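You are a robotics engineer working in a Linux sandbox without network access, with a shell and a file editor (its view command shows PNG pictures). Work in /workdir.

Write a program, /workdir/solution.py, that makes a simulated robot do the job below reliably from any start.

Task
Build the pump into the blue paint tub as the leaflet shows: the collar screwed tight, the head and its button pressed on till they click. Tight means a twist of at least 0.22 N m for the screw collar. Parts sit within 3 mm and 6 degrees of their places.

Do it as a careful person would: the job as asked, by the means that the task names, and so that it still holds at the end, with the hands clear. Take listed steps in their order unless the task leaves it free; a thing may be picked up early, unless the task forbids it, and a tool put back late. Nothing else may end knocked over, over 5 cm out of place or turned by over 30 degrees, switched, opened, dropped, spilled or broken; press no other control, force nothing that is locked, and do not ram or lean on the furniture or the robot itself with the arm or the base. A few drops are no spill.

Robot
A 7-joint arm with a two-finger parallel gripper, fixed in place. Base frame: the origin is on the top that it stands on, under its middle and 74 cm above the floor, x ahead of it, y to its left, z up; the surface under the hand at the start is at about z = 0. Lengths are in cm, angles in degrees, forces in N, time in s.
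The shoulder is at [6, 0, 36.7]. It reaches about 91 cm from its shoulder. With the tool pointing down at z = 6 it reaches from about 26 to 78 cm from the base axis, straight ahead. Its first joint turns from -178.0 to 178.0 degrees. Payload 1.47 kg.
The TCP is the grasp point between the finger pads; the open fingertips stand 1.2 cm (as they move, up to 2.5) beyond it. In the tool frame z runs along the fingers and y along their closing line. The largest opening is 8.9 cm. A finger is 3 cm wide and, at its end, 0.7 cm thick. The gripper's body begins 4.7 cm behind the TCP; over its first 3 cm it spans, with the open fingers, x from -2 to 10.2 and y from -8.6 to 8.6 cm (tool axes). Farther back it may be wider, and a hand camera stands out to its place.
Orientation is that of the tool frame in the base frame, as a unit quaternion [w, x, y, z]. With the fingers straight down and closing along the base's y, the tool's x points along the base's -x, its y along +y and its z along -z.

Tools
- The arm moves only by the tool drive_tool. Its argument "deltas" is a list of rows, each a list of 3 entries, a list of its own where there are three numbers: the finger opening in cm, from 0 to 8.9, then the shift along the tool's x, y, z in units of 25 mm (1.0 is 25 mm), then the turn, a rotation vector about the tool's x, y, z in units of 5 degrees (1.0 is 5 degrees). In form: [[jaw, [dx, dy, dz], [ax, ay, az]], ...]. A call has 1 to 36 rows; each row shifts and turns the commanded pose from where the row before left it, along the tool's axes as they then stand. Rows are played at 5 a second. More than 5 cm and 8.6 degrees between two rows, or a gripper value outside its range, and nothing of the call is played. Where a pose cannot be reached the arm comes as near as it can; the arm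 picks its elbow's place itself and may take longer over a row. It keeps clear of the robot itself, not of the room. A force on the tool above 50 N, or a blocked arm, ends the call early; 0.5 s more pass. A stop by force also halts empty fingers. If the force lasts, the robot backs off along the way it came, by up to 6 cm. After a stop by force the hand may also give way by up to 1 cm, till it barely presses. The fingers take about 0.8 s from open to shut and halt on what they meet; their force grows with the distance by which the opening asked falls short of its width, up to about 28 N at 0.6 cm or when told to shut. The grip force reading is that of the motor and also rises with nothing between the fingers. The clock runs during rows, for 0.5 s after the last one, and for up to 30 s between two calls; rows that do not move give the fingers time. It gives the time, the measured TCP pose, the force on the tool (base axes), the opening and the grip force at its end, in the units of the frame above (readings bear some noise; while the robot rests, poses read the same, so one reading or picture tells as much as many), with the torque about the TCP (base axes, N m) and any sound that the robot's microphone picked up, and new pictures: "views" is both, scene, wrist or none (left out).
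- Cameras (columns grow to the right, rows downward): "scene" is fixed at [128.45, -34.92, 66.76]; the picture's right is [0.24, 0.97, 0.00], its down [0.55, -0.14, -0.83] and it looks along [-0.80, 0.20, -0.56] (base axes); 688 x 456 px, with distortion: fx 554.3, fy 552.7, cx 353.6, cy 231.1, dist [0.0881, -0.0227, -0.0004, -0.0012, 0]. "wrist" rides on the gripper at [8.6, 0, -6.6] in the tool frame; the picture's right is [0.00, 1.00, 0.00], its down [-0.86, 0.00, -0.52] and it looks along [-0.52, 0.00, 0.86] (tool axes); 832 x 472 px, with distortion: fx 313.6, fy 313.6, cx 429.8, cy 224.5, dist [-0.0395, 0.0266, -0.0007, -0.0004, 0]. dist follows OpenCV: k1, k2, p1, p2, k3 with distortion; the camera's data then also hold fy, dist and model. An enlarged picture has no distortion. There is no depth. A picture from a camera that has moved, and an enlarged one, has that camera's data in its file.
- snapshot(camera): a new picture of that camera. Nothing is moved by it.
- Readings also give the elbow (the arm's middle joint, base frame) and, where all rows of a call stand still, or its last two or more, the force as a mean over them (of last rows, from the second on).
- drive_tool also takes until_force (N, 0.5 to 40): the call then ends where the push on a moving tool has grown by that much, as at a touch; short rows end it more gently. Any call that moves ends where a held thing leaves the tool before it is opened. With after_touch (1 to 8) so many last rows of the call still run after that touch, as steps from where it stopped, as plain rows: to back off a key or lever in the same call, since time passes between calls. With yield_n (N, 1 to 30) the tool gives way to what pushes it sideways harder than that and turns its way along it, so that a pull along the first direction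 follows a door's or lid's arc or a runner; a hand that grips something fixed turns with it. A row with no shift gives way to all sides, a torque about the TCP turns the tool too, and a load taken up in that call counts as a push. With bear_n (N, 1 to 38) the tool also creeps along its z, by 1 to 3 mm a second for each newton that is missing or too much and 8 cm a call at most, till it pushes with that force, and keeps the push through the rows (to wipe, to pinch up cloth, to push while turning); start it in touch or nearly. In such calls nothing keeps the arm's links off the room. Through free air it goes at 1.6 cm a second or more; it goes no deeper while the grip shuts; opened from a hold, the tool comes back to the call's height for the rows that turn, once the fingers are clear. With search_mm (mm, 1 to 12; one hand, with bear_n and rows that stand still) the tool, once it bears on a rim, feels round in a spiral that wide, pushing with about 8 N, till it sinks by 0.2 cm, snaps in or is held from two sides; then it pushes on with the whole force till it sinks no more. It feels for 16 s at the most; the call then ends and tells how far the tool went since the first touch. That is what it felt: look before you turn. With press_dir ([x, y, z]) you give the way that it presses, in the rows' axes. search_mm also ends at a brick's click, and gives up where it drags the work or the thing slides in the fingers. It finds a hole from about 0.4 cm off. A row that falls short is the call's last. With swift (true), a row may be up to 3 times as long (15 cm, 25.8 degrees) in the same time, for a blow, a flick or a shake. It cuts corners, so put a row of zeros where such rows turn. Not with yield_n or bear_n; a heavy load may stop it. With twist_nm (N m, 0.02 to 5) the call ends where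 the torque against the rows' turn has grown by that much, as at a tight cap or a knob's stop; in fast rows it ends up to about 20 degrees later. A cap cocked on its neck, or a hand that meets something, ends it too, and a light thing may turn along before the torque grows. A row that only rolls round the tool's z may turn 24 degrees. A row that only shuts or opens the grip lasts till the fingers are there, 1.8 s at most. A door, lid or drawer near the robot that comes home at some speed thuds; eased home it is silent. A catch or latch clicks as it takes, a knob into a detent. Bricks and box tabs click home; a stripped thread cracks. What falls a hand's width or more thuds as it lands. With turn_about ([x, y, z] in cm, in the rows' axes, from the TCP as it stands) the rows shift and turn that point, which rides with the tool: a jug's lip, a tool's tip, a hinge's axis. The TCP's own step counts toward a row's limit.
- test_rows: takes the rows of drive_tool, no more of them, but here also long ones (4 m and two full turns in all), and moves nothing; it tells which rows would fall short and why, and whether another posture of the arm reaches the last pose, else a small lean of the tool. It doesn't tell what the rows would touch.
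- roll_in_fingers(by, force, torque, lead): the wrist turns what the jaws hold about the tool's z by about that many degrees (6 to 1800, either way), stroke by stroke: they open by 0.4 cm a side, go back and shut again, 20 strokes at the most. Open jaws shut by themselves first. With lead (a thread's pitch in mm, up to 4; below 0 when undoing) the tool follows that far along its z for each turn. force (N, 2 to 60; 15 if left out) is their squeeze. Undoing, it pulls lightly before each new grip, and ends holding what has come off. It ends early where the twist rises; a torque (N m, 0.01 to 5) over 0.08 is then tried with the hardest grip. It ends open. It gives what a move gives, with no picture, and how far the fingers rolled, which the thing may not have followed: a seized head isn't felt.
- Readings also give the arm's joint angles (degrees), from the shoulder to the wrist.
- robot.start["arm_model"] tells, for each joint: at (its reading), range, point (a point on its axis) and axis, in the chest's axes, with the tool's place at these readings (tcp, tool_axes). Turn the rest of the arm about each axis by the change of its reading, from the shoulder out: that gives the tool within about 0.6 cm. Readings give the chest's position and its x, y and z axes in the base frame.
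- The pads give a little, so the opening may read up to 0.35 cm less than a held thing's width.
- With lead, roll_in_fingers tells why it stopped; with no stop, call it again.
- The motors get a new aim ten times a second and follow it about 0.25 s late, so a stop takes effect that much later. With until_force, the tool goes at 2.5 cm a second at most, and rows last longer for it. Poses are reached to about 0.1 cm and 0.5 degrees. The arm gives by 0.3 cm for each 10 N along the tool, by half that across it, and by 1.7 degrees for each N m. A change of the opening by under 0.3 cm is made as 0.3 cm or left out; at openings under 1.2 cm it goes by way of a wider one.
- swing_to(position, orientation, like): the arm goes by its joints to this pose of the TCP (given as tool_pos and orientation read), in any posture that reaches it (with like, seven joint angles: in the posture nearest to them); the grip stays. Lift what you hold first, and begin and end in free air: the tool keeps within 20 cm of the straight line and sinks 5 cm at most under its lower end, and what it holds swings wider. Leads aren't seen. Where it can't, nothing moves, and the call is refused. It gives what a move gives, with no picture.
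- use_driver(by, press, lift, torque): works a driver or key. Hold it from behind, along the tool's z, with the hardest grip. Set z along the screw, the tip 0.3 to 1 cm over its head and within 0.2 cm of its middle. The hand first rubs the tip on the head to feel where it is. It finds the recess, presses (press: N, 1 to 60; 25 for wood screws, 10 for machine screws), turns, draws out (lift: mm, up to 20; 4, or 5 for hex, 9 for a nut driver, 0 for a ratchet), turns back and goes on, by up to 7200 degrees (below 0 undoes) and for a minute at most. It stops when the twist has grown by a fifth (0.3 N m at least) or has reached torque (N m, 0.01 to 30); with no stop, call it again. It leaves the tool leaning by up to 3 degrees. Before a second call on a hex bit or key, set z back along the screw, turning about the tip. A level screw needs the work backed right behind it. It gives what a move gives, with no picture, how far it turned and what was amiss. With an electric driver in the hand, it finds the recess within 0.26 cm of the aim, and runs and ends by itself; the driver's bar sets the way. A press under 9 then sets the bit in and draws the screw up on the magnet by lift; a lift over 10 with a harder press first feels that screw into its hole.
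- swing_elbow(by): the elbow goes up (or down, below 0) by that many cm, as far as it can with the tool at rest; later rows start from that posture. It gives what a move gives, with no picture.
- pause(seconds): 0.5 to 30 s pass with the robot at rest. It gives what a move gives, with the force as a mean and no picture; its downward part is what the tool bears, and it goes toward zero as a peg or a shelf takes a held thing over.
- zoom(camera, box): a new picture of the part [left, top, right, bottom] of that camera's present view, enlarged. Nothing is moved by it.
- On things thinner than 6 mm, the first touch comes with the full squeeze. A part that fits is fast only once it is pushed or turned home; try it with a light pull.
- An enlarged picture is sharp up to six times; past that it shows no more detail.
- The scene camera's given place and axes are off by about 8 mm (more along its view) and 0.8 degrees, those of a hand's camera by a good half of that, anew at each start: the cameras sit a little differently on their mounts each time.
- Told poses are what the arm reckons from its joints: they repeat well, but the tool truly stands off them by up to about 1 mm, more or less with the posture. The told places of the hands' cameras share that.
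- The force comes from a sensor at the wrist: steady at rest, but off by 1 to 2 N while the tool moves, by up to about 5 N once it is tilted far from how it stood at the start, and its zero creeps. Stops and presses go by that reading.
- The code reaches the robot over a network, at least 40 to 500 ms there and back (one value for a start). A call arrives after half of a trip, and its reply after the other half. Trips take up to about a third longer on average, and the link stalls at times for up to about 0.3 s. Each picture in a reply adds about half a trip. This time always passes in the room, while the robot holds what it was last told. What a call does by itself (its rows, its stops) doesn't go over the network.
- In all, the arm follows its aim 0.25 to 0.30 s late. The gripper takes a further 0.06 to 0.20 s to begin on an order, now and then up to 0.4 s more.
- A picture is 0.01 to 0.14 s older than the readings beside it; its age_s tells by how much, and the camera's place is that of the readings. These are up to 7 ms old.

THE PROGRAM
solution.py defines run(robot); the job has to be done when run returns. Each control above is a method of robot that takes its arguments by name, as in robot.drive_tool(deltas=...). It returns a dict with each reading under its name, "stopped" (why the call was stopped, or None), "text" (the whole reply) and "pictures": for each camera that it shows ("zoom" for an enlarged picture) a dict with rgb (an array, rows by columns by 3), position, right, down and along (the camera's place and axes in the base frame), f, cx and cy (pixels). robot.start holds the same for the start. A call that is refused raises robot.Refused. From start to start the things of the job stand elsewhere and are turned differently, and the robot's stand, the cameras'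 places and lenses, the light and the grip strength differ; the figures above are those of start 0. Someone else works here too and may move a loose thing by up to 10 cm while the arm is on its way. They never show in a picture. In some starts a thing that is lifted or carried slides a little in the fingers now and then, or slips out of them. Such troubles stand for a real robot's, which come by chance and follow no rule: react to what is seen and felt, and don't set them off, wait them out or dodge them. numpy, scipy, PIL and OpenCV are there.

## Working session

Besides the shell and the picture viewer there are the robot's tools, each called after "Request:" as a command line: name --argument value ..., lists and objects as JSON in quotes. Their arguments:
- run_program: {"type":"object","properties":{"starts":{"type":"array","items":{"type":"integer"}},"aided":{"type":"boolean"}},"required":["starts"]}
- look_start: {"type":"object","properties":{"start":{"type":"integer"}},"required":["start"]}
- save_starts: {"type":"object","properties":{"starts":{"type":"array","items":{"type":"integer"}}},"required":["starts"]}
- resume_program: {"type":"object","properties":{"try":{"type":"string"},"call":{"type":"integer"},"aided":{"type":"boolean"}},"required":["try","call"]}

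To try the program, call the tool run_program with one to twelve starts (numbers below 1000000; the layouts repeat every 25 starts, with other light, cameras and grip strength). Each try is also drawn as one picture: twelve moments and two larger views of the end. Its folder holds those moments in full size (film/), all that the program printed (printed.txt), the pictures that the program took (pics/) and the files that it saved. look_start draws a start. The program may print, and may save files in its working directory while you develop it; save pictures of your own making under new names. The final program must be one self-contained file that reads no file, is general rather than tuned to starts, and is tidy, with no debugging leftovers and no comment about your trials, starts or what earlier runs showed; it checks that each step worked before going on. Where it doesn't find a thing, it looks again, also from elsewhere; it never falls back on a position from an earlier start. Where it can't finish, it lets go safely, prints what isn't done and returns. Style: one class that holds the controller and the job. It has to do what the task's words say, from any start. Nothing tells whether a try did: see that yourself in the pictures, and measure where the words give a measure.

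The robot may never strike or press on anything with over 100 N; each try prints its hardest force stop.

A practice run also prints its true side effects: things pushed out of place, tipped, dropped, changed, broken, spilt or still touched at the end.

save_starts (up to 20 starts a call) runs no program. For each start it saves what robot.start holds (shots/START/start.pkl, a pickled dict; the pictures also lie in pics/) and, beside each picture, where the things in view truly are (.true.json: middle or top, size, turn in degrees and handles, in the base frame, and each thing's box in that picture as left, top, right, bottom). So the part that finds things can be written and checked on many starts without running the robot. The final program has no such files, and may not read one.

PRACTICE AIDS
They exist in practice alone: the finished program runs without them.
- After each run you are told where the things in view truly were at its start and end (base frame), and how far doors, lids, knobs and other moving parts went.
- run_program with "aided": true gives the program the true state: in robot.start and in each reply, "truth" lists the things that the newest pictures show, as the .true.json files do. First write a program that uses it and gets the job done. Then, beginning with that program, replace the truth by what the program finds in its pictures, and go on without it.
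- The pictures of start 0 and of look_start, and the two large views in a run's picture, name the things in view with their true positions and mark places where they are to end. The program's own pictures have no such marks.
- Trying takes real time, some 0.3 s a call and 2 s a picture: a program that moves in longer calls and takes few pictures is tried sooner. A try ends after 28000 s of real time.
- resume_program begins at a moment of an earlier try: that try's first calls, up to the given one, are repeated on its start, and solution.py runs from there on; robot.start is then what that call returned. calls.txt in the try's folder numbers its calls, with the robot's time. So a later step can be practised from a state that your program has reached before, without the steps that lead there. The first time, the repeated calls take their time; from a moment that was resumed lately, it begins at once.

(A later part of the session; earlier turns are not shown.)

Request:
run_program --starts '[20,21,22,23,24,92,101,103]'

```text
start 20: the program ran to its end; ended at 938 s after 591 calls; force stops 0; side effects: none; picture: runs/037_start20/film.png
truly, at the start (base frame, cm): blue paint tub middle [50.0, 7.3, 7.5], turned -145.0 degrees; pump barrel middle [68.2, 14.1, 1.5], turned 61.0 degrees; valve ball middle [57.8, 35.4, 0.7], turned 176.0 degrees; pump spring middle [58.7, -4.0, 2.0], turned 31.0 degrees; pump piston middle [55.7, 20.1, 4.3], turned -11.0 degrees; guide bush middle [43.2, 19.3, 1.0], turned 159.0 degrees; lock sleeve middle [31.5, -14.2, 1.3], turned -24.0 degrees; screw collar middle [49.6, 37.0, 1.5], turned 40.0 degrees; pump head middle [45.0, -15.7, 5.6], turned -43.0 degrees; blue button middle [84.8, 22.1, 0.9], turned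 72.0 degrees; peg rack middle [41.4, -7.9, 2.7], turned -133.0 degrees; leaflet middle [74.0, -7.6, 13.3], turned -135.0 degrees
truly, at the end (base frame, cm): blue paint tub middle [49.9, 7.2, 7.5], turned -153.0 degrees; blue button middle [84.8, 22.1, 0.9], turned 72.0 degrees; well rack middle [69.3, 25.4, 2.4], turned -135.0 degrees; leaflet middle [74.0, -7.6, 13.3], turned -135.0 degrees
setback: the barrel slipped in the fingers or out of them
setback: the button can't be gripped where it lies
setback: the button can't be gripped where it lies
setback: the button can't be gripped where it lies
setback: the button can't be gripped where it lies
setback: the button can't be gripped where it lies
setback: the button can't be gripped where it lies
setback: the button can't be gripped where it lies
Not done: the button is not built in

start 21: the program ran to its end; ended at 896 s after 553 calls; force stops 0; side effects: none; picture: runs/037_start21/film.png
truly, at the start (base frame, cm): blue paint tub middle [42.0, 20.6, 7.5], turned -73.0 degrees; pump barrel middle [56.8, 43.9, 1.5], turned -85.0 degrees; valve ball middle [15.1, 29.1, 0.7], turned 49.0 degrees; pump spring middle [55.4, 26.5, 2.0], turned -44.0 degrees; pump piston middle [56.0, 33.3, 4.3], turned -35.0 degrees; guide bush middle [74.0, 4.0, 1.0], turned -169.0 degrees; lock sleeve middle [52.9, 38.7, 1.3], turned 76.0 degrees; screw collar middle [20.5, 48.6, 1.5], turned 55.0 degrees; pump head middle [71.7, 42.8, 5.6], turned 90.0 degrees; blue button middle [45.7, 42.3, 0.9], turned 59.0 degrees; well rack middle [28.0, 31.0, 2.4], turned 0.0 degrees; leaflet middle [48.0, 57.7, 13.3], turned 0.0 degrees
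truly, at the end (base frame, cm): blue paint tub middle [42.0, 20.6, 7.5], turned -75.0 degrees; lock sleeve middle [41.9, 20.6, 17.9], turned 2.0 degrees; screw collar middle [42.0, 20.6, 15.1], turned 121.0 degrees; pump head middle [38.8, 19.8, 21.4], turned -75.0 degrees; blue button middle [41.9, 20.6, 23.4], turned -16.0 degrees; well rack middle [28.0, 31.0, 2.4], turned 0.0 degrees
The pump is built in.

start 22: the program ran to its end; ended at 1097 s after 611 calls; force stops 0; side effects: none; picture: runs/037_start22/film.png
truly, at the start (base frame, cm): blue paint tub middle [43.0, 35.2, 7.5], turned 66.0 degrees; pump barrel middle [23.4, 27.9, 2.3], turned -55.0 degrees; valve ball middle [35.2, 19.3, 0.7], turned -86.0 degrees; pump spring middle [44.7, 20.0, 2.0], turned -20.0 degrees; pump piston middle [42.3, 11.0, 4.3], turned 146.0 degrees; guide bush middle [62.5, 32.3, 1.4], turned 93.0 degrees; lock sleeve middle [73.8, 31.5, 1.3], turned 99.0 degrees; screw collar middle [9.0, 42.2, 1.5], turned 82.0 degrees; pump head middle [65.1, 26.8, 5.6], turned 93.0 degrees; blue button middle [13.3, 34.5, 0.9], turned -7.0 degrees; leaflet middle [39.1, 56.8, 13.3], turned 0.0 degrees; well rack middle [23.0, 31.0, 2.4], turned 0.0 degrees
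truly, at the end (base frame, cm): blue paint tub middle [42.9, 35.3, 7.5], turned 62.0 degrees; lock sleeve middle [42.8, 35.4, 17.9], turned 28.0 degrees; screw collar middle [42.9, 35.3, 15.1], turned 115.0 degrees; pump head middle [45.5, 33.8, 21.3], turned 62.0 degrees; blue button middle [42.8, 35.3, 23.4], turned -140.0 degrees; leaflet middle [39.1, 56.8, 13.3], turned 0.0 degrees; well rack middle [23.0, 31.0, 2.4], turned 0.0 degrees; peg rack middle [62.3, 18.7, 2.7], turned 3.0 degrees
The pump is built in.

start 23: the program ran to its end; ended at 939 s after 566 calls; force stops 0; side effects: none; picture: runs/037_start23/film.png
truly, at the start (base frame, cm): blue paint tub middle [43.3, 24.7, 7.5], turned 119.0 degrees; pump barrel middle [58.2, 41.5, 1.5], turned -120.0 degrees; valve ball middle [54.4, 4.9, 0.7], turned 16.0 degrees; pump spring middle [23.6, -4.1, 2.0], turned -63.0 degrees; pump piston middle [72.7, 12.6, 4.3], turned -80.0 degrees; guide bush middle [26.0, -14.7, 1.0], turned 50.0 degrees; lock sleeve middle [29.8, 17.0, 1.3], turned -84.0 degrees; screw collar middle [80.2, 29.7, 1.5], turned -105.0 degrees; pump head middle [48.0, -14.5, 5.6], turned -45.0 degrees; blue button middle [51.8, 13.1, 0.9], turned -55.0 degrees; peg rack middle [44.7, -6.5, 2.7], turned -135.0 degrees
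truly, at the end (base frame, cm): blue paint tub middle [43.4, 24.6, 7.5], turned 113.0 degrees; lock sleeve middle [43.4, 24.7, 17.9], turned -100.0 degrees; screw collar middle [43.4, 24.6, 15.1], turned 81.0 degrees; pump head middle [46.3, 25.8, 21.4], turned 112.0 degrees; blue button middle [43.4, 24.6, 23.4], turned 4.0 degrees
setback: the collar is no longer where it was
The pump is built in.

start 24: the program ran to its end; ended at 856 s after 601 calls; force stops 0; side effects: none; picture: runs/037_start24/film.png
truly, at the start (base frame, cm): blue paint tub middle [42.4, -14.0, 7.5], turned 64.0 degrees; pump barrel middle [29.8, 6.0, 1.8], turned -76.0 degrees; valve ball middle [65.8, -7.4, 0.7], turned 105.0 degrees; pump spring middle [52.2, -23.7, 2.0], turned 129.0 degrees; pump piston middle [58.5, -19.4, 4.3], turned -3.0 degrees; guide bush middle [65.2, -17.6, 1.4], turned -91.0 degrees; lock sleeve middle [59.2, -41.0, 1.3], turned 101.0 degrees; screw collar middle [18.7, 16.4, 1.5], turned -166.0 degrees; pump head middle [76.3, -16.9, 5.6], turned 57.0 degrees; blue button middle [51.9, -2.8, 0.9], turned 4.0 degrees; well rack middle [38.2, 5.7, 2.4], turned -45.0 degrees; leaflet middle [72.0, 9.2, 13.3], turned -45.0 degrees
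truly, at the end (base frame, cm): blue paint tub middle [42.5, -14.0, 7.5], turned 56.0 degrees; lock sleeve middle [42.7, -14.1, 17.9], turned 67.0 degrees; screw collar middle [42.5, -14.0, 15.1], turned -96.0 degrees; pump head middle [45.4, -15.8, 21.3], turned 57.0 degrees; blue button middle [42.8, -14.2, 23.4], turned -40.0 degrees; well rack middle [38.2, 5.7, 2.4], turned -45.0 degrees
setback: the button is not between the fingers as it should be
The pump is built in.

start 92: the program ran to its end; ended at 885 s after 600 calls; force stops 0; side effects: none; picture: runs/037_start92/film.png
truly, at the start (base frame, cm): blue paint tub middle [44.8, 8.4, 7.5], turned -89.0 degrees; pump barrel middle [23.5, 11.1, 1.5], turned -93.0 degrees; valve ball middle [38.8, 37.0, 0.7], turned 2.0 degrees; pump spring middle [53.8, 29.5, 2.0], turned 174.0 degrees; pump piston middle [24.5, 23.3, 5.1], turned 78.0 degrees; guide bush middle [45.7, 28.6, 1.0], turned 106.0 degrees; lock sleeve middle [41.9, 21.4, 1.3], turned -24.0 degrees; screw collar middle [13.9, 41.2, 1.5], turned 133.0 degrees; pump head middle [71.2, 34.4, 5.6], turned 102.0 degrees; blue button middle [32.0, 26.1, 0.9], turned -157.0 degrees; leaflet middle [51.8, 51.6, 13.3], turned 3.0 degrees; well rack middle [23.4, 27.8, 2.4], turned 3.0 degrees; peg rack middle [69.8, 25.9, 2.7], turned 12.0 degrees
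truly, at the end (base frame, cm): blue paint tub middle [44.7, 8.5, 7.5], turned -90.0 degrees; lock sleeve middle [44.7, 8.6, 17.9], turned -115.0 degrees; screw collar middle [44.7, 8.5, 15.1], turned 149.0 degrees; pump head middle [41.6, 8.6, 21.3], turned -91.0 degrees; blue button middle [44.7, 8.6, 23.4], turned 128.0 degrees
The pump is built in.

start 101: the program ran to its end; ended at 923 s after 597 calls; force stops 0; side effects: none; picture: runs/037_start101/film.png
truly, at the start (base frame, cm): blue paint tub middle [51.9, 22.8, 7.5], turned 56.0 degrees; pump barrel middle [28.4, 46.8, 1.5], turned 85.0 degrees; valve ball middle [19.4, 25.3, 0.7], turned -131.0 degrees; pump spring middle [83.7, 28.6, 2.0], turned 119.0 degrees; pump piston middle [34.3, 15.5, 4.3], turned -106.0 degrees; guide bush middle [51.8, 41.9, 1.0], turned 155.0 degrees; lock sleeve middle [74.2, 9.3, 1.3], turned -153.0 degrees; screw collar middle [16.7, 48.5, 1.5], turned -4.0 degrees; pump head middle [74.3, 33.2, 5.6], turned 85.0 degrees; blue button middle [18.0, 31.8, 0.9], turned 52.0 degrees; well rack middle [28.0, 31.0, 2.4], turned 0.0 degrees; leaflet middle [48.0, 57.7, 13.3], turned 0.0 degrees
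truly, at the end (base frame, cm): blue paint tub middle [52.0, 22.7, 7.5], turned 47.0 degrees; lock sleeve middle [51.9, 22.6, 17.9], turned 163.0 degrees; screw collar middle [52.0, 22.7, 15.1], turned 55.0 degrees; pump head middle [54.2, 20.5, 21.3], turned 46.0 degrees; blue button middle [51.9, 22.7, 23.4], turned -56.0 degrees; peg rack middle [70.5, 25.4, 2.7], turned -5.0 degrees; well rack middle [28.0, 31.0, 2.4], turned 0.0 degrees
The pump is built in.

start 103: the program ran to its end; ended at 935 s after 555 calls; force stops 0; side effects: none; picture: runs/037_start103/film.png
truly, at the start (base frame, cm): blue paint tub middle [47.8, 21.1, 7.5], turned -173.0 degrees; pump barrel middle [19.8, 46.3, 1.5], turned 157.0 degrees; valve ball middle [57.6, 36.7, 0.7], turned 91.0 degrees; pump spring middle [71.0, 43.7, 2.0], turned 7.0 degrees; pump piston middle [33.3, 13.9, 4.3], turned 43.0 degrees; guide bush middle [70.4, 14.1, 1.0], turned 1.0 degrees; lock sleeve middle [62.5, 43.9, 1.3], turned -82.0 degrees; screw collar middle [42.8, 36.7, 1.5], turned -1.0 degrees; pump head middle [70.4, 37.0, 5.6], turned 86.0 degrees; blue button middle [51.0, 37.2, 0.9], turned 157.0 degrees; well rack middle [28.0, 31.0, 2.4], turned 0.0 degrees; leaflet middle [48.0, 57.7, 13.3], turned 0.0 degrees; peg rack middle [66.6, 29.3, 2.7], turned -4.0 degrees
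truly, at the end (base frame, cm): blue paint tub middle [47.8, 21.1, 7.5], turned 178.0 degrees; lock sleeve middle [47.9, 21.1, 17.9], turned -115.0 degrees; screw collar middle [47.8, 21.1, 15.1], turned 102.0 degrees; pump head middle [48.1, 24.2, 21.3], turned 177.0 degrees; blue button middle [47.9, 21.1, 23.4], turned 172.0 degrees; well rack middle [28.0, 31.0, 2.4], turned 0.0 degrees; leaflet middle [48.0, 57.7, 13.3], turned 0.0 degrees; peg rack middle [66.6, 29.3, 2.7], turned -4.0 degrees
The pump is built in.
```

View /workdir/runs/037_start20/film.png

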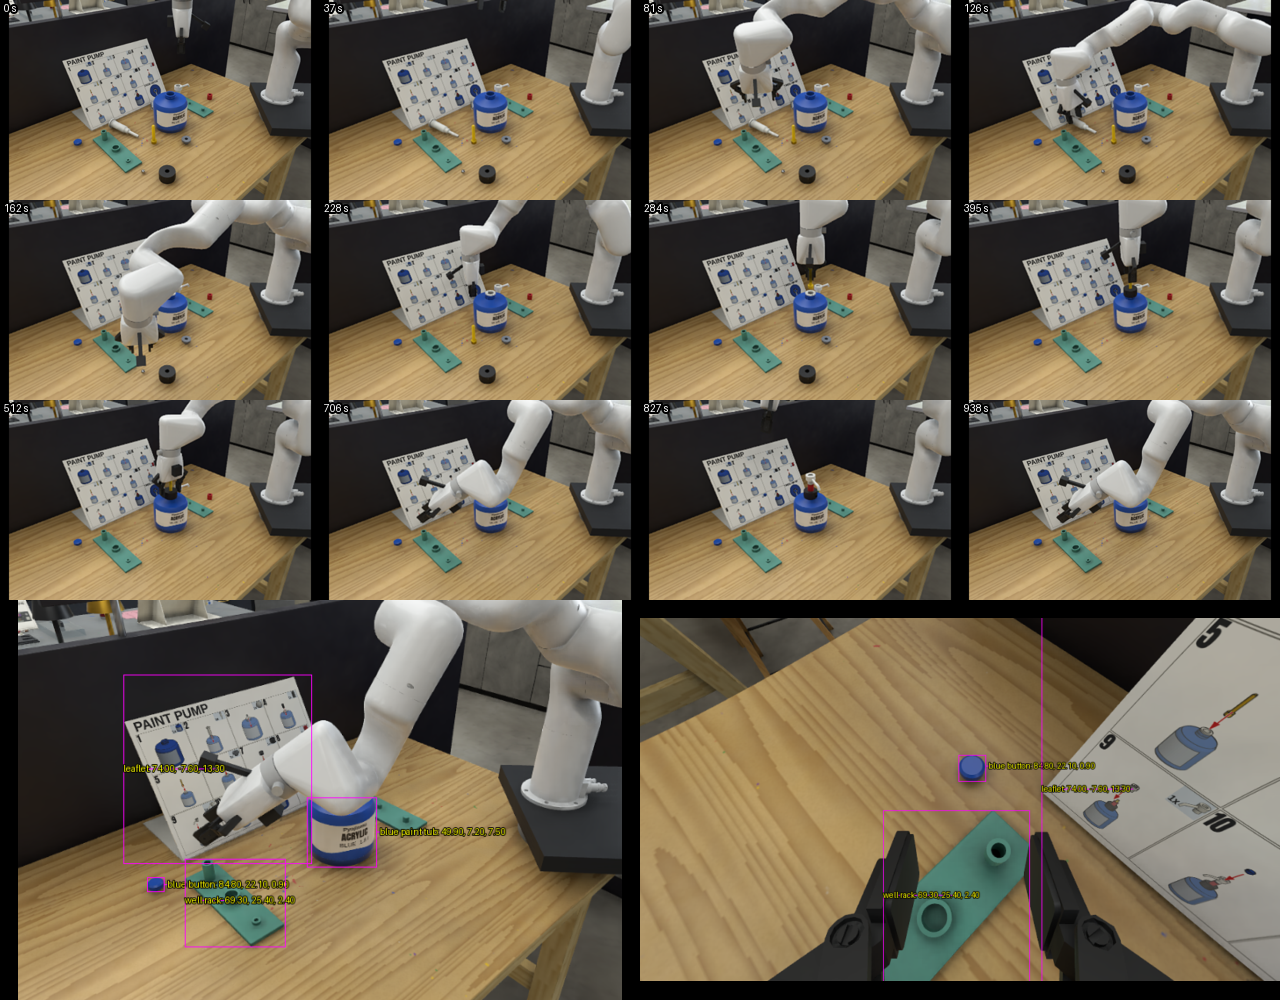

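View /workdir/runs/037_start24/film.png

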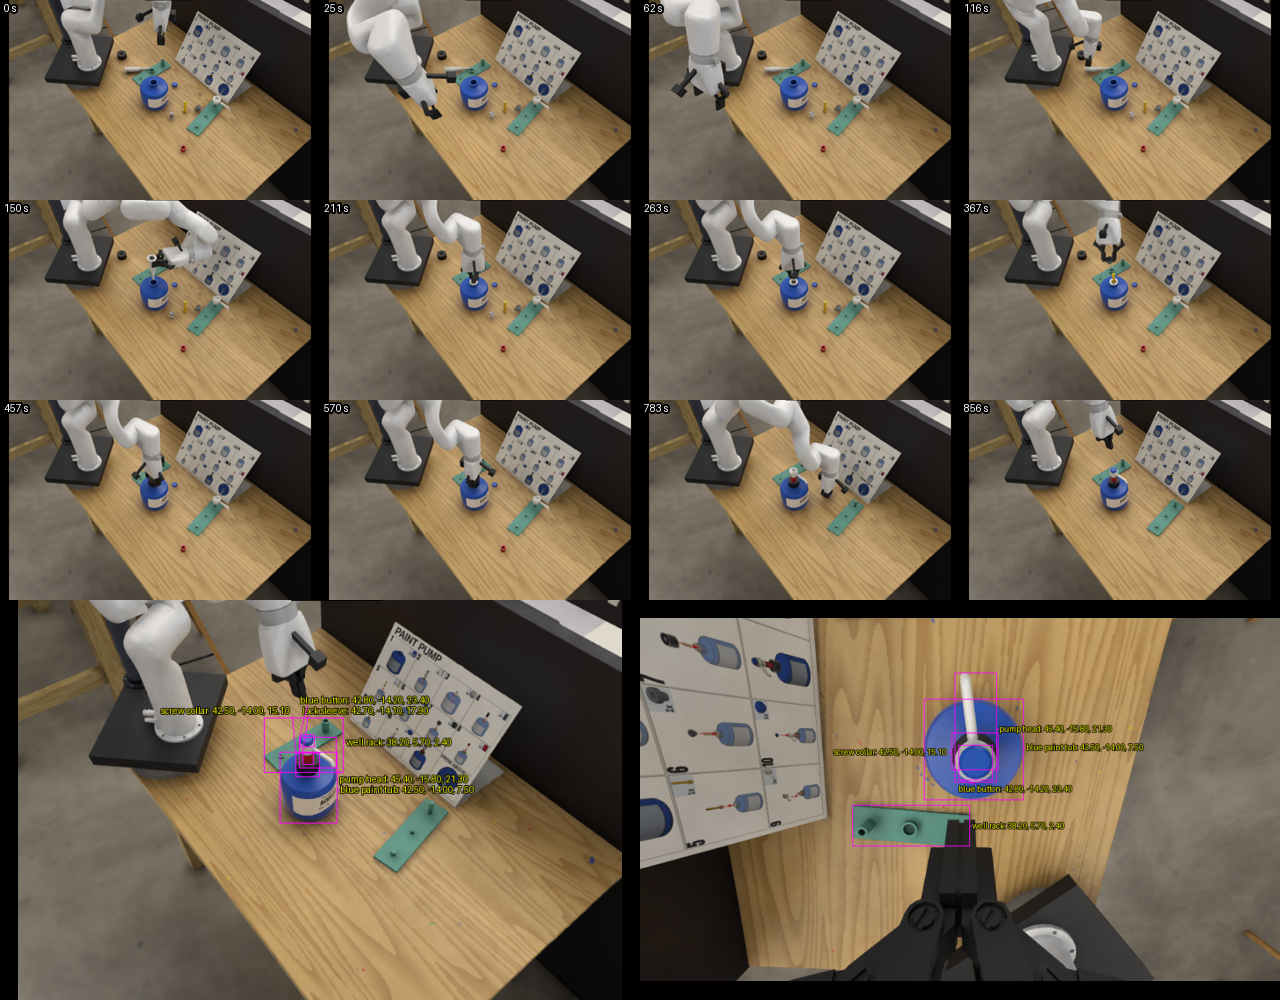

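Request:
save_starts --starts '[20,21,22,23,24]'

```text
shots/20: start.pkl, pics/000_scene.true.json, pics/000_wrist.true.json
shots/21: start.pkl, pics/000_scene.true.json, pics/000_wrist.true.json
shots/22: start.pkl, pics/000_scene.true.json, pics/000_wrist.true.json
shots/23: start.pkl, pics/000_scene.true.json, pics/000_wrist.true.json
shots/24: start.pkl, pics/000_scene.true.json, pics/000_wrist.true.json
```

```bash
cd /workdir; ls; ls dev | head -100; wc -l dev/p[0-9]*_*.py; ls runs | tail -20
```

```text
dev
pics
runs
shots
solution.py
start0
viz
__pycache__
aid.py
bad1.pkl
bad2.pkl
bak1
bak2
bak3
bak4
bak5
build.py
cfg.json
d1.py
d2.py
drop.py
e1.py
e2.py
e3.py
e4.py
ed.py
final.py
final_out.py
final_v1.py
final_v2.py
final_v3.py
final_v4.py
fit0.py
flt.py
gv.py
hd.py
kin0.py
lib.py
log.py
mont.py
mounts.pkl
ov.py
p0_head.py
p1_geo.py
p2_shapes.py
p3_class.py
p4_arm.py
p5_see.py
p5_spot.py
p6_plan.py
p7_look.py
p8_job.py
pr1.py
pr2.py
pr3.py
pr4.py
pump.py
rdrop.py
survey0.py
sv.py
t1.py
t10.py
t11.py
t12.py
t13.py
t14.py
t15.py
t16.py
t17.py
t18.py
t19.py
t2.py
t20.py
t21.py
t22.py
t23.py
t24.py
t25.py
t26.py
t27.py
t28.py
t29.py
t3.py
t30.py
t31.py
t32.py
t33.py
t34.py
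t35.py
t36.py
t37.py
t38.py
t39.py
t4.py
t40.py
t41.py
t42.py
t43.py
t44.py
t45.py
t46.py
t47.py
t48.py
t49.py
t5.py
t50.py
t51.py
    14 dev/p0_head.py
    64 dev/p1_geo.py
   121 dev/p2_shapes.py
    28 dev/p3_class.py
   218 dev/p4_arm.py
   272 dev/p5_see.py
   222 dev/p5_spot.py
   217 dev/p6_plan.py
   317 dev/p7_look.py
   388 dev/p8_job.py
  1861 total
031_start84
031_start88
031_start91
031_start93
031_start94
032_start78
033_start35
034_start35
035_start84
035_start91
036_start84
036_start91
037_start101
037_start103
037_start20
037_start21
037_start22
037_start23
037_start24
037_start92
```

```bash
cd /workdir; cat dev/p0_head.py dev/p1_geo.py dev/p2_shapes.py dev/p3_class.py
```

```text
"""Builds the paint pump into the blue tub, in the order of the leaflet.

Lengths are in cm, angles in degrees and forces in N. A pose is a 4 x 4 matrix in the base frame.
A part's own frame has its origin under its middle and its z along its axis, upward as it is built in.
"""
import contextlib
import functools
import itertools

import cv2
import numpy as np
from scipy.spatial.transform import Rotation

UP = np.array([0.0, 0.0, 1.0])


def unit(v):
    return v / np.maximum(np.linalg.norm(v, axis=-1, keepdims=True), 1e-12)


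def pose(shift=(0, 0, 0), turn=(0, 0, 0)):
    """The pose (or poses) that turns by a rotation vector (degrees) and then shifts."""
    shift, turn = np.broadcast_arrays(np.asarray(shift, float), np.asarray(turn, float))
    matrix = np.tile(np.eye(4), shift.shape[:-1] + (1, 1))
    matrix[..., :3, :3] = Rotation.from_rotvec(np.radians(turn).reshape(-1, 3)).as_matrix().reshape(*turn.shape, 3)
    matrix[..., :3, 3] = shift
    return matrix


def spin(angle):
    return pose(turn=np.multiply.outer(angle, UP))


def raised(frame, height):
    return pose(np.multiply.outer(height, UP)) @ frame


def moved(frame, points):
    """Points of a frame (or of many frames) in the outer frame."""
    return points @ np.swapaxes(frame[..., :3, :3], -1, -2) + frame[..., None, :3, 3]


def turn_between(first, second):
    """The rotation vector (degrees, outer axes) that takes the first frame's axes to the second's."""
    change = second[..., :3, :3] @ np.swapaxes(first[..., :3, :3], -1, -2)
    return np.degrees(Rotation.from_matrix(change).as_rotvec())


def heading(vector):
    return np.degrees(np.arctan2(vector[..., 1], vector[..., 0]))


def lean_of(frame):
    """The angle between a frame's z and the vertical."""
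    return np.degrees(np.arccos(np.clip(frame[..., 2, 2], -1, 1)))


def wrapped(angle):
    return (angle + 180) % 360 - 180


def level(angle):
    return np.stack([np.cos(np.radians(angle)), np.sin(np.radians(angle)), 0.0 * angle], -1)


def grid(*values):
    """All combinations of some values, as one flat array for each."""
    return [each.ravel() for each in np.meshgrid(*values)]


def hand_frame(yaw, tilt, place=(0, 0, 0)):
    """The tool pointing down with its camera toward yaw; a tilt above 0 lifts the camera's side."""
    return pose(place) @ spin(yaw) @ pose(turn=np.multiply.outer(tilt, [0, -1, 0])) @ pose(turn=(180, 0, 0))


def fingertip(opening):
    """How far the fingertips stand beyond the TCP."""
    return np.sqrt(30.25 - (opening / 2 - 0.9) ** 2) - 2.99


def lathe(profile, frame=None, smooth=()):
    """A solid of revolution from its (radius, height) outline; smooth lists corners that show no edge."""
    profile = np.array(profile, float)
    size = np.round((profile.max(0) + [1, 2]) / GRAIN).astype(int)
    inside = np.zeros(size[::-1], np.uint8)
    cv2.fillPoly(inside, [np.round((profile + [0, 1]) / GRAIN * 16).astype(np.int32)], 1, shift=4)
    depth = cv2.distanceTransform(1 - inside, cv2.DIST_L2, 5) - cv2.distanceTransform(inside, cv2.DIST_L2, 5)
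    return dict(profile=profile, smooth=smooth, depth=depth * GRAIN, frame=pose() if frame is None else frame)


def rod(radius, length, frame):
    return lathe([(0, 0), (radius, 0), (radius, length), (0, length)], frame)


def prism(section, half):
    """A convex (y, z) outline, counterclockwise, drawn out from x = -half to half."""
    section = np.array(section, float)
    side = unit(np.roll(section, -1, 0) - section)
    return dict(section=section, half=half, normals=side[:, ::-1] * [1, -1], frame=pose())


def slab(half, y_from, y_to, z_from, z_to):
    return prism([(y_from, z_from), (y_to, z_from), (y_to, z_to), (y_from, z_to)], half)


def tube(outer, inner, length, y):
    return lathe([(0, 0), (outer, 0), (outer, length), (inner, length), (inner, 0.1), (0, 0.1)], pose((0, y, PLATE)))


GRAIN = 0.025
PLATE = 0.8
ON_PEG = 3.95
SHAPES = {
    "tub": [lathe([(0, 0), (7, 0), (7, 11.2), (6.4, 12.3), (2.15, 13.2), (2.15, 15), (1.65, 15), (1.65, 2), (0, 2)],
                  smooth=(1, 4, 7))],
    "barrel": [lathe([(0, 0), (0.48, 0), (0.6, 0.25), (0.6, 4.45), (1.1, 4.95), (1.1, 6.05), (1.45, 6.65),
                      (1.45, 13.48), (2.1, 13.48), (2.1, 13.9), (1.3, 13.9), (1.14, 13.7), (1.14, 7), (0, 7)],
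                     smooth=(2, 12))],
    "ball": [lathe([(0.65 * np.sin(a), 0.65 - 0.65 * np.cos(a)) for a in np.linspace(0, np.pi, 13)])],
    "spring": [lathe([(0.82, 0), (1.02, 0), (1.02, 3.92), (0.82, 3.92), (0.82, 0)], smooth=(0, 4))],
    "piston": [lathe([(0, 0), (0.95, 0), (1.1, 0.15), (1.1, 1.45), (0.6, 1.45), (0.6, 8.35), (0.45, 8.53), (0, 8.53)],
                     smooth=(1, 4, 5))],
    "bush": [lathe([(0.65, 0), (0.97, 0), (1.14, 0.25), (1.14, 1.2), (1.85, 1.2), (1.85, 2), (0.65, 2), (0.65, 0)],
                   smooth=(2, 7))],
    "collar": [lathe([(2.25, 0), (2.7, 0), (2.7, 3), (0.74, 3), (0.74, 2.7), (2.25, 2.7), (2.25, 0)],
                     smooth=(4, 5, 6))],
    "sleeve": [lathe([(0.67, 0), (1.2, 0), (1.2, 2.6), (0.67, 2.6), (0.67, 0)], smooth=(4,))],
    "head": [lathe([(0, 1.4), (0.65, 1.4), (0.65, 0), (1.2, 0), (1.2, 1.8), (1.9, 1.8), (1.9, 3.6), (1.02, 3.6),
                    (1.02, 2.9), (0, 2.9)], smooth=(1, 8)),
             rod(0.5, 5.47, pose((1.5, 0, 2.47), (0, 94.1, 0))), rod(0.5, 1.5, pose((6.96, 0, 2.08), (0, 145, 0)))],
    "button": [lathe([(0, 0), (0.85, 0), (0.98, 0.2), (0.98, 0.7), (1.5, 0.7), (1.5, 1.41), (1.2, 1.7), (0, 1.7)])],
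    "well rack": [slab(3.5, -11.5, 11.5, 0, PLATE), tube(1.15, 0.7, 4.0, 8), tube(1.7, 1.25, 1.2, 0),
                  tube(0.9, 0.4, 0.7, -8)],
    "peg rack": [slab(3.5, -11.5, 11.5, 0, PLATE), rod(0.55, 4.5, pose((0, 8, PLATE))),
                 rod(0.55, 1.2, pose((0, 0, PLATE))), rod(0.75, 1.2, pose((0, -8, PLATE)))],
    "leaflet": [prism([(-9.65, 0.3), (-9.15, 0), (5.9, 26.2), (5.4, 26.5)], 21), slab(21, -9, 9.65, 0, 0.3)],
    "wall": [slab(150, 9.65, 60, -1, 150)],
    "stand": [slab(14.5, -15, 21.5, 7, 10), rod(12, 7, pose()), rod(3.5, 90, pose((-10, 16.6, 10)))],
    "column": [rod(7.5, 33, pose((6, 0, 10)))],
}
RACKS = ("well rack", "peg rack")
STEPS = ("barrel", "ball", "spring", "piston", "bush", "collar", "sleeve", "head", "button")
# For each part: its width where it is gripped, the heights between which it has that width, the heights between
# which the fingers have to stay, and the height above which they have to stay for it to go into its place.
GRIPS = {
    "barrel": (2.9, (6.65, 13.48), (-99, 13.3), 8.0),
    "ball": (1.3, (0.55, 0.75), (-99, 99), 0.0),
    "spring": (2.04, (0, 3.92), (-99, 99), 1.6),
    "piston": (1.2, (1.45, 8.35), (1.6, 99), 4.0),
    "bush": (3.7, (1.2, 2.0), (-99, 99), 0.8),
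    "collar": (5.4, (0, 3.0), (-99, 99), 0.8),
    "sleeve": (2.4, (0, 2.6), (-99, 99), 0.5),
    "head": (3.8, (1.8, 3.6), (-99, 99), 1.0),
    "button": (3.0, (0.7, 1.41), (-99, 99), 0.78),
}
# For each part: the height at which it comes to rest when put in, that of the rim under the fingers, and that of
# the top of what is built by then.
LEVELS = {
    "barrel": (1.52, 15.0, 15.0), "ball": (6.65, 15.45, 15.45), "spring": (8.55, 15.45, 15.45),
    "piston": (12.5, 15.45, 15.45), "bush": (14.22, 15.45, 21.05), "collar": (14.6, 13.3, 21.05),
    "sleeve": (16.6, 16.6, 21.05), "head": (20.1, 19.2, 21.05), "button": (22.6, 23.2, 23.25),
}
FASTENED = {"collar": 13.6, "head": 19.6, "button": 22.5}
# For the parts that end deep in the barrel: the radii and the height at which they show from above.
IN_BORE = {"ball": ((0.3, 0.4, 0.5), 7.3), "spring": ((0.95, 1.0, 1.05), 8.55)}
MOUTH = 15.45
PITCH = 0.4
ATTEMPTS = 7
LABEL_HALF = 84
TIGHT = 0.3
HARDEST = 45
SPREAD = 1.6
RISE = 6.0
HOVER = 2.0
CRAMPED = (7.5, (0, -12, 12, -22, 22))
TILTS = np.arange(-40, 66, 5)
STILL = np.zeros((2, 3))
SLIGHT = (0.2, 0.2, 0.02, 0.3, 0.3, 1)
DRAWN_IN = (-28, 0, 116, 0, 92)
# Colours as ranges of red and of blue against green, and of lightness: logarithms, with the table's wood as zero.
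COLOURS = {
    "wood": ((-0.09, 0.1), (-0.17, 0.14), (-1, 1)),
    "white": ((-0.34, -0.08), (0.2, 0.58), (-0.15, 3)),
    "paper": ((-0.4, -0.05), (0.2, 0.7), (-0.6, 3)),
    "grey": ((-0.34, -0.1), (0.25, 0.62), (-0.7, 0.15)),
    "black": ((-0.4, 0.15), (-0.2, 0.65), (-6, -0.47)),
    "steel": ((-0.32, -0.04), (0.12, 0.55), (-6, 3)),
    "blue": ((-3, -0.1), (0.65, 4), (-6, 3)),
    "red": ((0.4, 4), (-2, 2), (-6, 3)),
    "yellow": ((-0.15, 0.25), (-5, -0.3), (-1, 3)),
    "green": ((-1.5, -0.42), (0.05, 0.6), (-2, 3)),
}
# For each thing: its colour, its thickness, and the angles of its axis from the vertical at which it can rest.
LOOKS = {
    "tub": ("blue", 12, (0,)), "well rack": ("green", 7, (0,)), "head": ("white", 3.8, (0, 90, 180, 270)),
    "peg rack": ("green", 7, (0,)), "barrel": ("white", 2.9, (84.6,)), "collar": ("black", 5, (0, 90, 180)),
    "bush": ("grey", 3.5, (0, 53, 90, 180)), "piston": ("yellow", 1.6, (0, 94)), "sleeve": ("red", 2.4, (0, 90)),
    "button": ("blue", 2.8, (0, 45, 90, 180)), "spring": ("steel", 2.2, (0, 90)), "ball": ("steel", 1.3, (0,)),
}


class Setback(Exception):
    """A step went wrong in a way that a new look and a new attempt may mend."""


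class PumpBuilder:
    """Finds the parts, moves the arm and builds the pump."""

    def __init__(self, robot):
        self.robot = robot
        self.model = {key: np.array(value, float) for key, value in robot.start["arm_model"].items()}
        self.chest = pose(robot.start["chest position"])
        self.mounts = {"wrist": pose(), "scene": pose()}  # how each camera sits off its told pose
        self.things = {"stand": pose(), "column": pose()}  # the map: each known thing's pose
        self.lost = {}  # where a part that is not on the map was last
        self.sights = []  # pictures of the part that is to be picked
        self.table = np.zeros((0, 3))  # places on the table that are well inside its edges
        self.label = 0.0  # the heading of the middle of the tub's label
        self.built = ["tub"]
        self.held, self.hold, self.width = None, pose(), 0.0  # the part in the fingers, its pose there, their gap
        self.tried = []  # the tool poses in which the present part has been approached
        self.near_seat = self.clicked = False
        self.zero = np.zeros(3)
        self.note(robot.start)
        self.opening = min(self.reading["gripper_width"], 8.9)
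        self.cameras = {camera: self.view_of(camera, picture) for camera, picture in robot.start["pictures"].items()}
        self.cameras["wrist"]["told"] = np.linalg.inv(self.tool) @ self.cameras["wrist"]["told"]
```

```bash
cd /workdir; cat dev/p4_arm.py
```

```text
    # The arm's geometry

    def chain(self, angles):
        """For sets of joint angles: the tool's pose, and a point on each joint's axis and that axis."""
        frame = np.tile(self.chest, (len(angles), 1, 1))
        points, axes = [], []
        for point, axis, change in zip(self.model["point"], unit(self.model["axis"]), (angles - self.model["at"]).T):
            points.append(frame[:, :3, :3] @ point + frame[:, :3, 3])
            axes.append(frame[:, :3, :3] @ axis)
            frame = frame @ pose(point, np.outer(change, axis)) @ pose(-point)
        tool = pose(self.model["tcp"])
        tool[:3, :3] = Rotation.from_matrix(self.model["tool_axes"].T).as_matrix()
        return frame @ tool, np.stack(points, 1), np.stack(axes, 1)

    def postures(self, frames, seed=None):
        """Joint angles for tool poses, with the elbow up, and for each a cost that is infinite if out of reach."""
        low, high = (self.model["range"] + [8, -8]).T
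        low[3] = 34
        if seed is None:
            swivel = heading(frames[:, :3, 3] - 25 * frames[:, :3, 2] - self.model["point"][0])
            roll = wrapped(swivel - heading(frames[:, :3, 1]) - 90)
            seed = np.c_[swivel, np.tile([20, 0, 100, 0, 60], (len(frames), 1)), roll]
        angles = np.broadcast_to(seed, (len(frames), 7)).astype(float)
        for _ in range(16):
            tool, points, axes = self.chain(angles)
            miss = np.c_[frames[:, :3, 3] - tool[:, :3, 3], 0.4 * turn_between(tool, frames)]
            effect = np.concatenate([np.radians(np.cross(axes, tool[:, None, :3, 3] - points)), 0.4 * axes], 2)
            back = np.clip(angles, low, high) - angles
            stiffness = np.where(back != 0, 1.0, 2e-4)
            stiffness[:, 2], back[:, 2] = 2e-4, -angles[:, 2]
            system = effect @ np.swapaxes(effect, 1, 2) + stiffness[:, None] * np.eye(7)
            step = np.linalg.solve(system, effect @ miss[..., None] + (stiffness * back)[..., None])[..., 0]
            angles = angles + step / np.maximum(1, abs(step).max(1, keepdims=True) / 25)
        reached = (np.linalg.norm(miss, axis=1) < 0.3) & np.all((angles > low - 3) & (angles < high + 3), 1)
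        reached &= abs(angles[:, 2]) < 55
        strain = (np.maximum(0, 1 - np.minimum(angles - low, high - angles) / 25) ** 2).sum(1)
        strain += (angles[:, 2] / 40) ** 2 + 0.3 * (angles[:, 4] / 90) ** 2 + 0.2 * (angles[:, 6] / 180) ** 2
        return angles, np.where(reached, strain, np.inf)

    @staticmethod
    def hand_spheres(opening):
        """Spheres (x, y, z, radius in the tool frame) that fill the fingers, the gripper and its camera."""
        tip, half = fingertip(opening), opening / 2
        pivot, root = np.array([3.5, -9.1]), np.array([half + 2.6, tip - 6.1])
        knuckle = pivot + 0.6 * (root - pivot) + 1.2 * unit(root - pivot)[::-1] * [1, -1]
        side = [(x, half + 0.35, tip - 0.35, 0.35) for x in (-1.15, -0.4, 0.4, 1.15)]
        side += [(x, half + 0.65, tip - back, 0.65) for x in (-0.85, 0, 0.85) for back in (1.2, 2.2, 3.2)]
        side += [(0, half + 1.3, tip - 4.7, 1.3), (0, *(root + [0.2, -0.6]), 1.5), (0, *knuckle, 1.7),
                 (0, 3, -7.8, 2.9), (0, 1.7, -11.5, 4.1), (-4.2, 1, -10.6, 2.6), (0, 4.5, -17, 3.3)]
        body = [(0, 0, -7.4, 2.7), (9.4, 0, -7.8, 2.9), (6, 0, -11, 2.4), (0, 0, -17, 5.2), (0, 0, -24, 6)]
        return np.vstack([side, np.array(side) * [1, -1, 1, 1], body])

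    def shape_of(self, name):
        return self.placed(SHAPES[name], self.things[name])

    def room(self, centres, radii, skip=()):
        """For each set of spheres, the least gap to the table and the things on it (8 cm at the most)."""
        gap = np.minimum(centres[..., 2] - radii, 8.0)
        gap[(gap > 0.1) & (gap < 1.5)] = 1.5
        for name, frame in self.things.items():
            if name not in skip and name != self.held:
                centre, size = self.middle(SHAPES[name])
                local = (centres - frame[:3, 3]) @ frame[:3, :3]
                near = np.linalg.norm(local - centre, axis=-1) - size - radii < gap
                reach = np.broadcast_to(radii, gap.shape)[near] + (0.4 if name in ("leaflet", "wall", "stand") else 0)
                gap[near] = np.minimum(gap[near], self.distance(SHAPES[name], local[near]) - reach)
        return gap.min(-1)

    def hand_room(self, frames, opening, skip=()):
        spheres = self.hand_spheres(opening)
        return self.room(moved(frames, spheres[:, :3]), spheres[:, 3], skip)

    def arm_room(self, angles):
        """The gap between the arm's links in these postures and all else."""
        _, shoulder, _, elbow, forearm, _, wrist = np.moveaxis(self.chain(angles)[1], 1, 0)
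        centres = [shoulder + k * (elbow - shoulder) for k in (0.6, 0.8)]
        centres += [elbow + k * (forearm - elbow) for k in (0, 0.2, 0.4, 0.6, 0.8, 1)] + [wrist]
        return self.room(np.stack(centres, 1), 7.0, skip=["column"])

    def part_room(self, name, frames, skip=()):
        """The gap between a part at these poses and all else."""
        rings = [self.skin(piece, 8) for piece in SHAPES[name]]
        points = np.vstack([np.vstack([ring, (ring[1:] + ring[:-1]) / 2]).reshape(-1, 3) for ring in rings])
        return self.room(moved(frames, points), 0.0, (name, *skip))

    def path_room(self, angles):
        """The gap that the arm, the hand and what it holds have in these postures."""
        frames = self.chain(angles)[0]
        gap = np.minimum(self.hand_room(frames, self.opening), self.arm_room(angles) + 1.5)
        return np.minimum(gap, self.part_room(self.held, frames @ self.hold)) if self.held else gap

    # Moving

    def note(self, reply):
        """Takes in the readings of a reply."""
        self.reading = reply
        self.angles = np.array(reply["joint angles"], float)
        self.tool = pose(reply["tool_pos"])
        self.tool[:3, :3] = Rotation.from_quat(np.roll(reply["orientation"], -1)).as_matrix()
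        self.clicked |= any(word in str(reply.get("heard")) for word in ("snap", "click"))
        if self.held:
            self.things[self.held] = self.tool @ self.hold
        return reply

    def drive(self, rows, **stops):
        """Plays rows of (shift, turn) in the tool's axes; tells whether something stopped them."""
        deltas = [[self.opening, (shift / 2.5).tolist(), (turn / 5).tolist()] for shift, turn in np.array(rows, float)]
        self.note(self.robot.drive_tool(deltas=deltas, **stops))
        self.check_hold()
        return bool(self.reading["stopped"])

    def check_hold(self):
        if self.held and abs(self.reading["gripper_width"] - self.width) > 0.4:
            raise Setback(f"the {self.held} slipped in the fingers or out of them")

    def glide(self, target, speed=10, **stops):
        """Moves the tool in a straight line at a speed (cm/s); tells whether something stopped it."""
        shift, turn = target[:3, 3] - self.tool[:3, 3], turn_between(self.tool, target)
        count = int(np.ceil(max(np.linalg.norm(shift) / (speed / 5), np.linalg.norm(turn) / 7, 0.1)))
        axes = (pose(turn=np.outer(np.arange(count) / count, turn)) @ self.tool)[:, :3, :3]
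        rows = np.array([shift, turn]) @ axes / count
        return any(self.drive(rows[first:first + 36], **stops) for first in range(0, count, 36))

    def settle(self, target):
        """Moves the tool to a pose and takes up what is left; tells whether something stopped it."""
        for _ in range(3):
            off = np.linalg.norm(target[:3, 3] - self.tool[:3, 3]), np.linalg.norm(turn_between(self.tool, target))
            if off[0] < 0.04 and off[1] < 0.3:
                break
            if self.glide(target):
                return True
        return False

    def set_fingers(self, opening):
        self.opening = float(np.clip(opening, 0, 8.9))
        self.drive([STILL, STILL])

    def ways_out(self, angles):
        """Ways from a posture into free air, as lists of postures: none, up, back, aside, and with the arm drawn in."""
        def lifted(start, by):
            return start + by * np.array([0, -1, 0, 0, 0, np.cos(np.radians(start[4])), 0])

        tool = self.chain(angles[None])[0][0]
        shifts = np.vstack([10 * UP, -12 * tool[:3, 2], 5 * level(np.arange(0, 360, 45.0)) + 4 * UP])
        above, behind, *around = self.postures(pose(shifts) @ tool, angles)[0]
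        halfway = (angles + around) / 2
        aside = around[np.argmax(self.path_room(np.array(around)) + 2 * self.path_room(halfway))]
        drawn_in = np.r_[angles[0], DRAWN_IN, angles[6]]
        ways = [[], [lifted(angles, 10)], [lifted(angles, 22)], [above], [behind], [aside], [lifted(angles, 38)],
                [above, lifted(above, 22)], [aside, lifted(aside, 22)], [behind, drawn_in], [above, drawn_in],
                [aside, drawn_in]]
        low, high = self.model["range"].T
        return [way for way in ways if all(np.all((stop > low + 1) & (stop < high - 1)) for stop in way)]

    def route(self, goal):
        """Postures on a clear way to a posture: straight by the joints, or with the arm raised in between."""
        ends = np.array([self.angles, goal])
        tips, room_at_ends = self.chain(ends)[0][:, :3, 3], self.path_room(ends)

        @functools.lru_cache(None)
        def leg(start, end):
            path = np.linspace(start, end, int(abs(np.subtract(end, start)).max() / 2.5) + 3)
            return self.path_room(path), np.linalg.norm(self.chain(path)[0][:, None, :3, 3] - tips, axis=2)

        pairs = itertools.product(enumerate(self.ways_out(self.angles)), enumerate(self.ways_out(goal)))
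        pairs = sorted(pairs, key=lambda pair: pair[0][0] + pair[1][0])
        routes = [away + back[::-1] + [goal] for (_, away), (_, back) in pairs]
        for margin, growth in ((2.5, 0.1), (1.2, 0.03), (0.5, 0.0)):
            for stops in routes:
                legs = (leg(tuple(start), tuple(end)) for start, end in zip([self.angles] + stops, stops))
                if all(np.all(room > np.minimum(margin, (room_at_ends - 0.2 + growth * apart).min(1)))
                       for room, apart in legs):
                    return stops
        return None

    def swing_once(self, frame, angles):
        """One swing by the joints to a pose and its posture; tells whether the robot took it."""
        turn = np.roll(Rotation.from_matrix(frame[:3, :3]).as_quat(), 1).tolist()
        try:
            self.note(self.robot.swing_to(position=frame[:3, 3].tolist(), orientation=turn, like=angles.tolist()))
        except self.robot.Refused:
            return False
        if self.reading["stopped"]:
            raise Setback(f"the arm was stopped on its way ({self.reading['stopped']})")
        self.check_hold()
        return True

    def swing(self, stops, target):
        """Swings the arm through free air by these postures to a pose; tells whether it got there.

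        A swing that is long, or that the robot refuses, is split in two.
        """
        path = list(stops)
        for _ in range(60):
            length = abs(path[0] - self.angles)
            frame = target if len(path) == 1 else self.chain(path[0][None])[0][0]
            if length[:6].max() < 75 and self.swing_once(frame, path[0]):
                path.pop(0)
            elif length.max() > 50:
                path.insert(0, (path[0] + self.angles) / 2)
            else:
                break
            if not path:
                self.note(self.robot.pause(seconds=0.5))
                return True
        return False

    def travel_to_best(self, frames, angles, cost):
        """Takes the tool to the cheapest of some poses that it has a clear way to."""
        for index in np.argsort(cost)[:min(8, np.isfinite(cost).sum())]:
            stops = self.route(angles[index])
            if stops and self.swing(stops, frames[index]):
                return
        raise Setback("no clear way for the arm")

    def travel(self, target, angles):
        self.travel_to_best([target], [angles], np.zeros(1))
```

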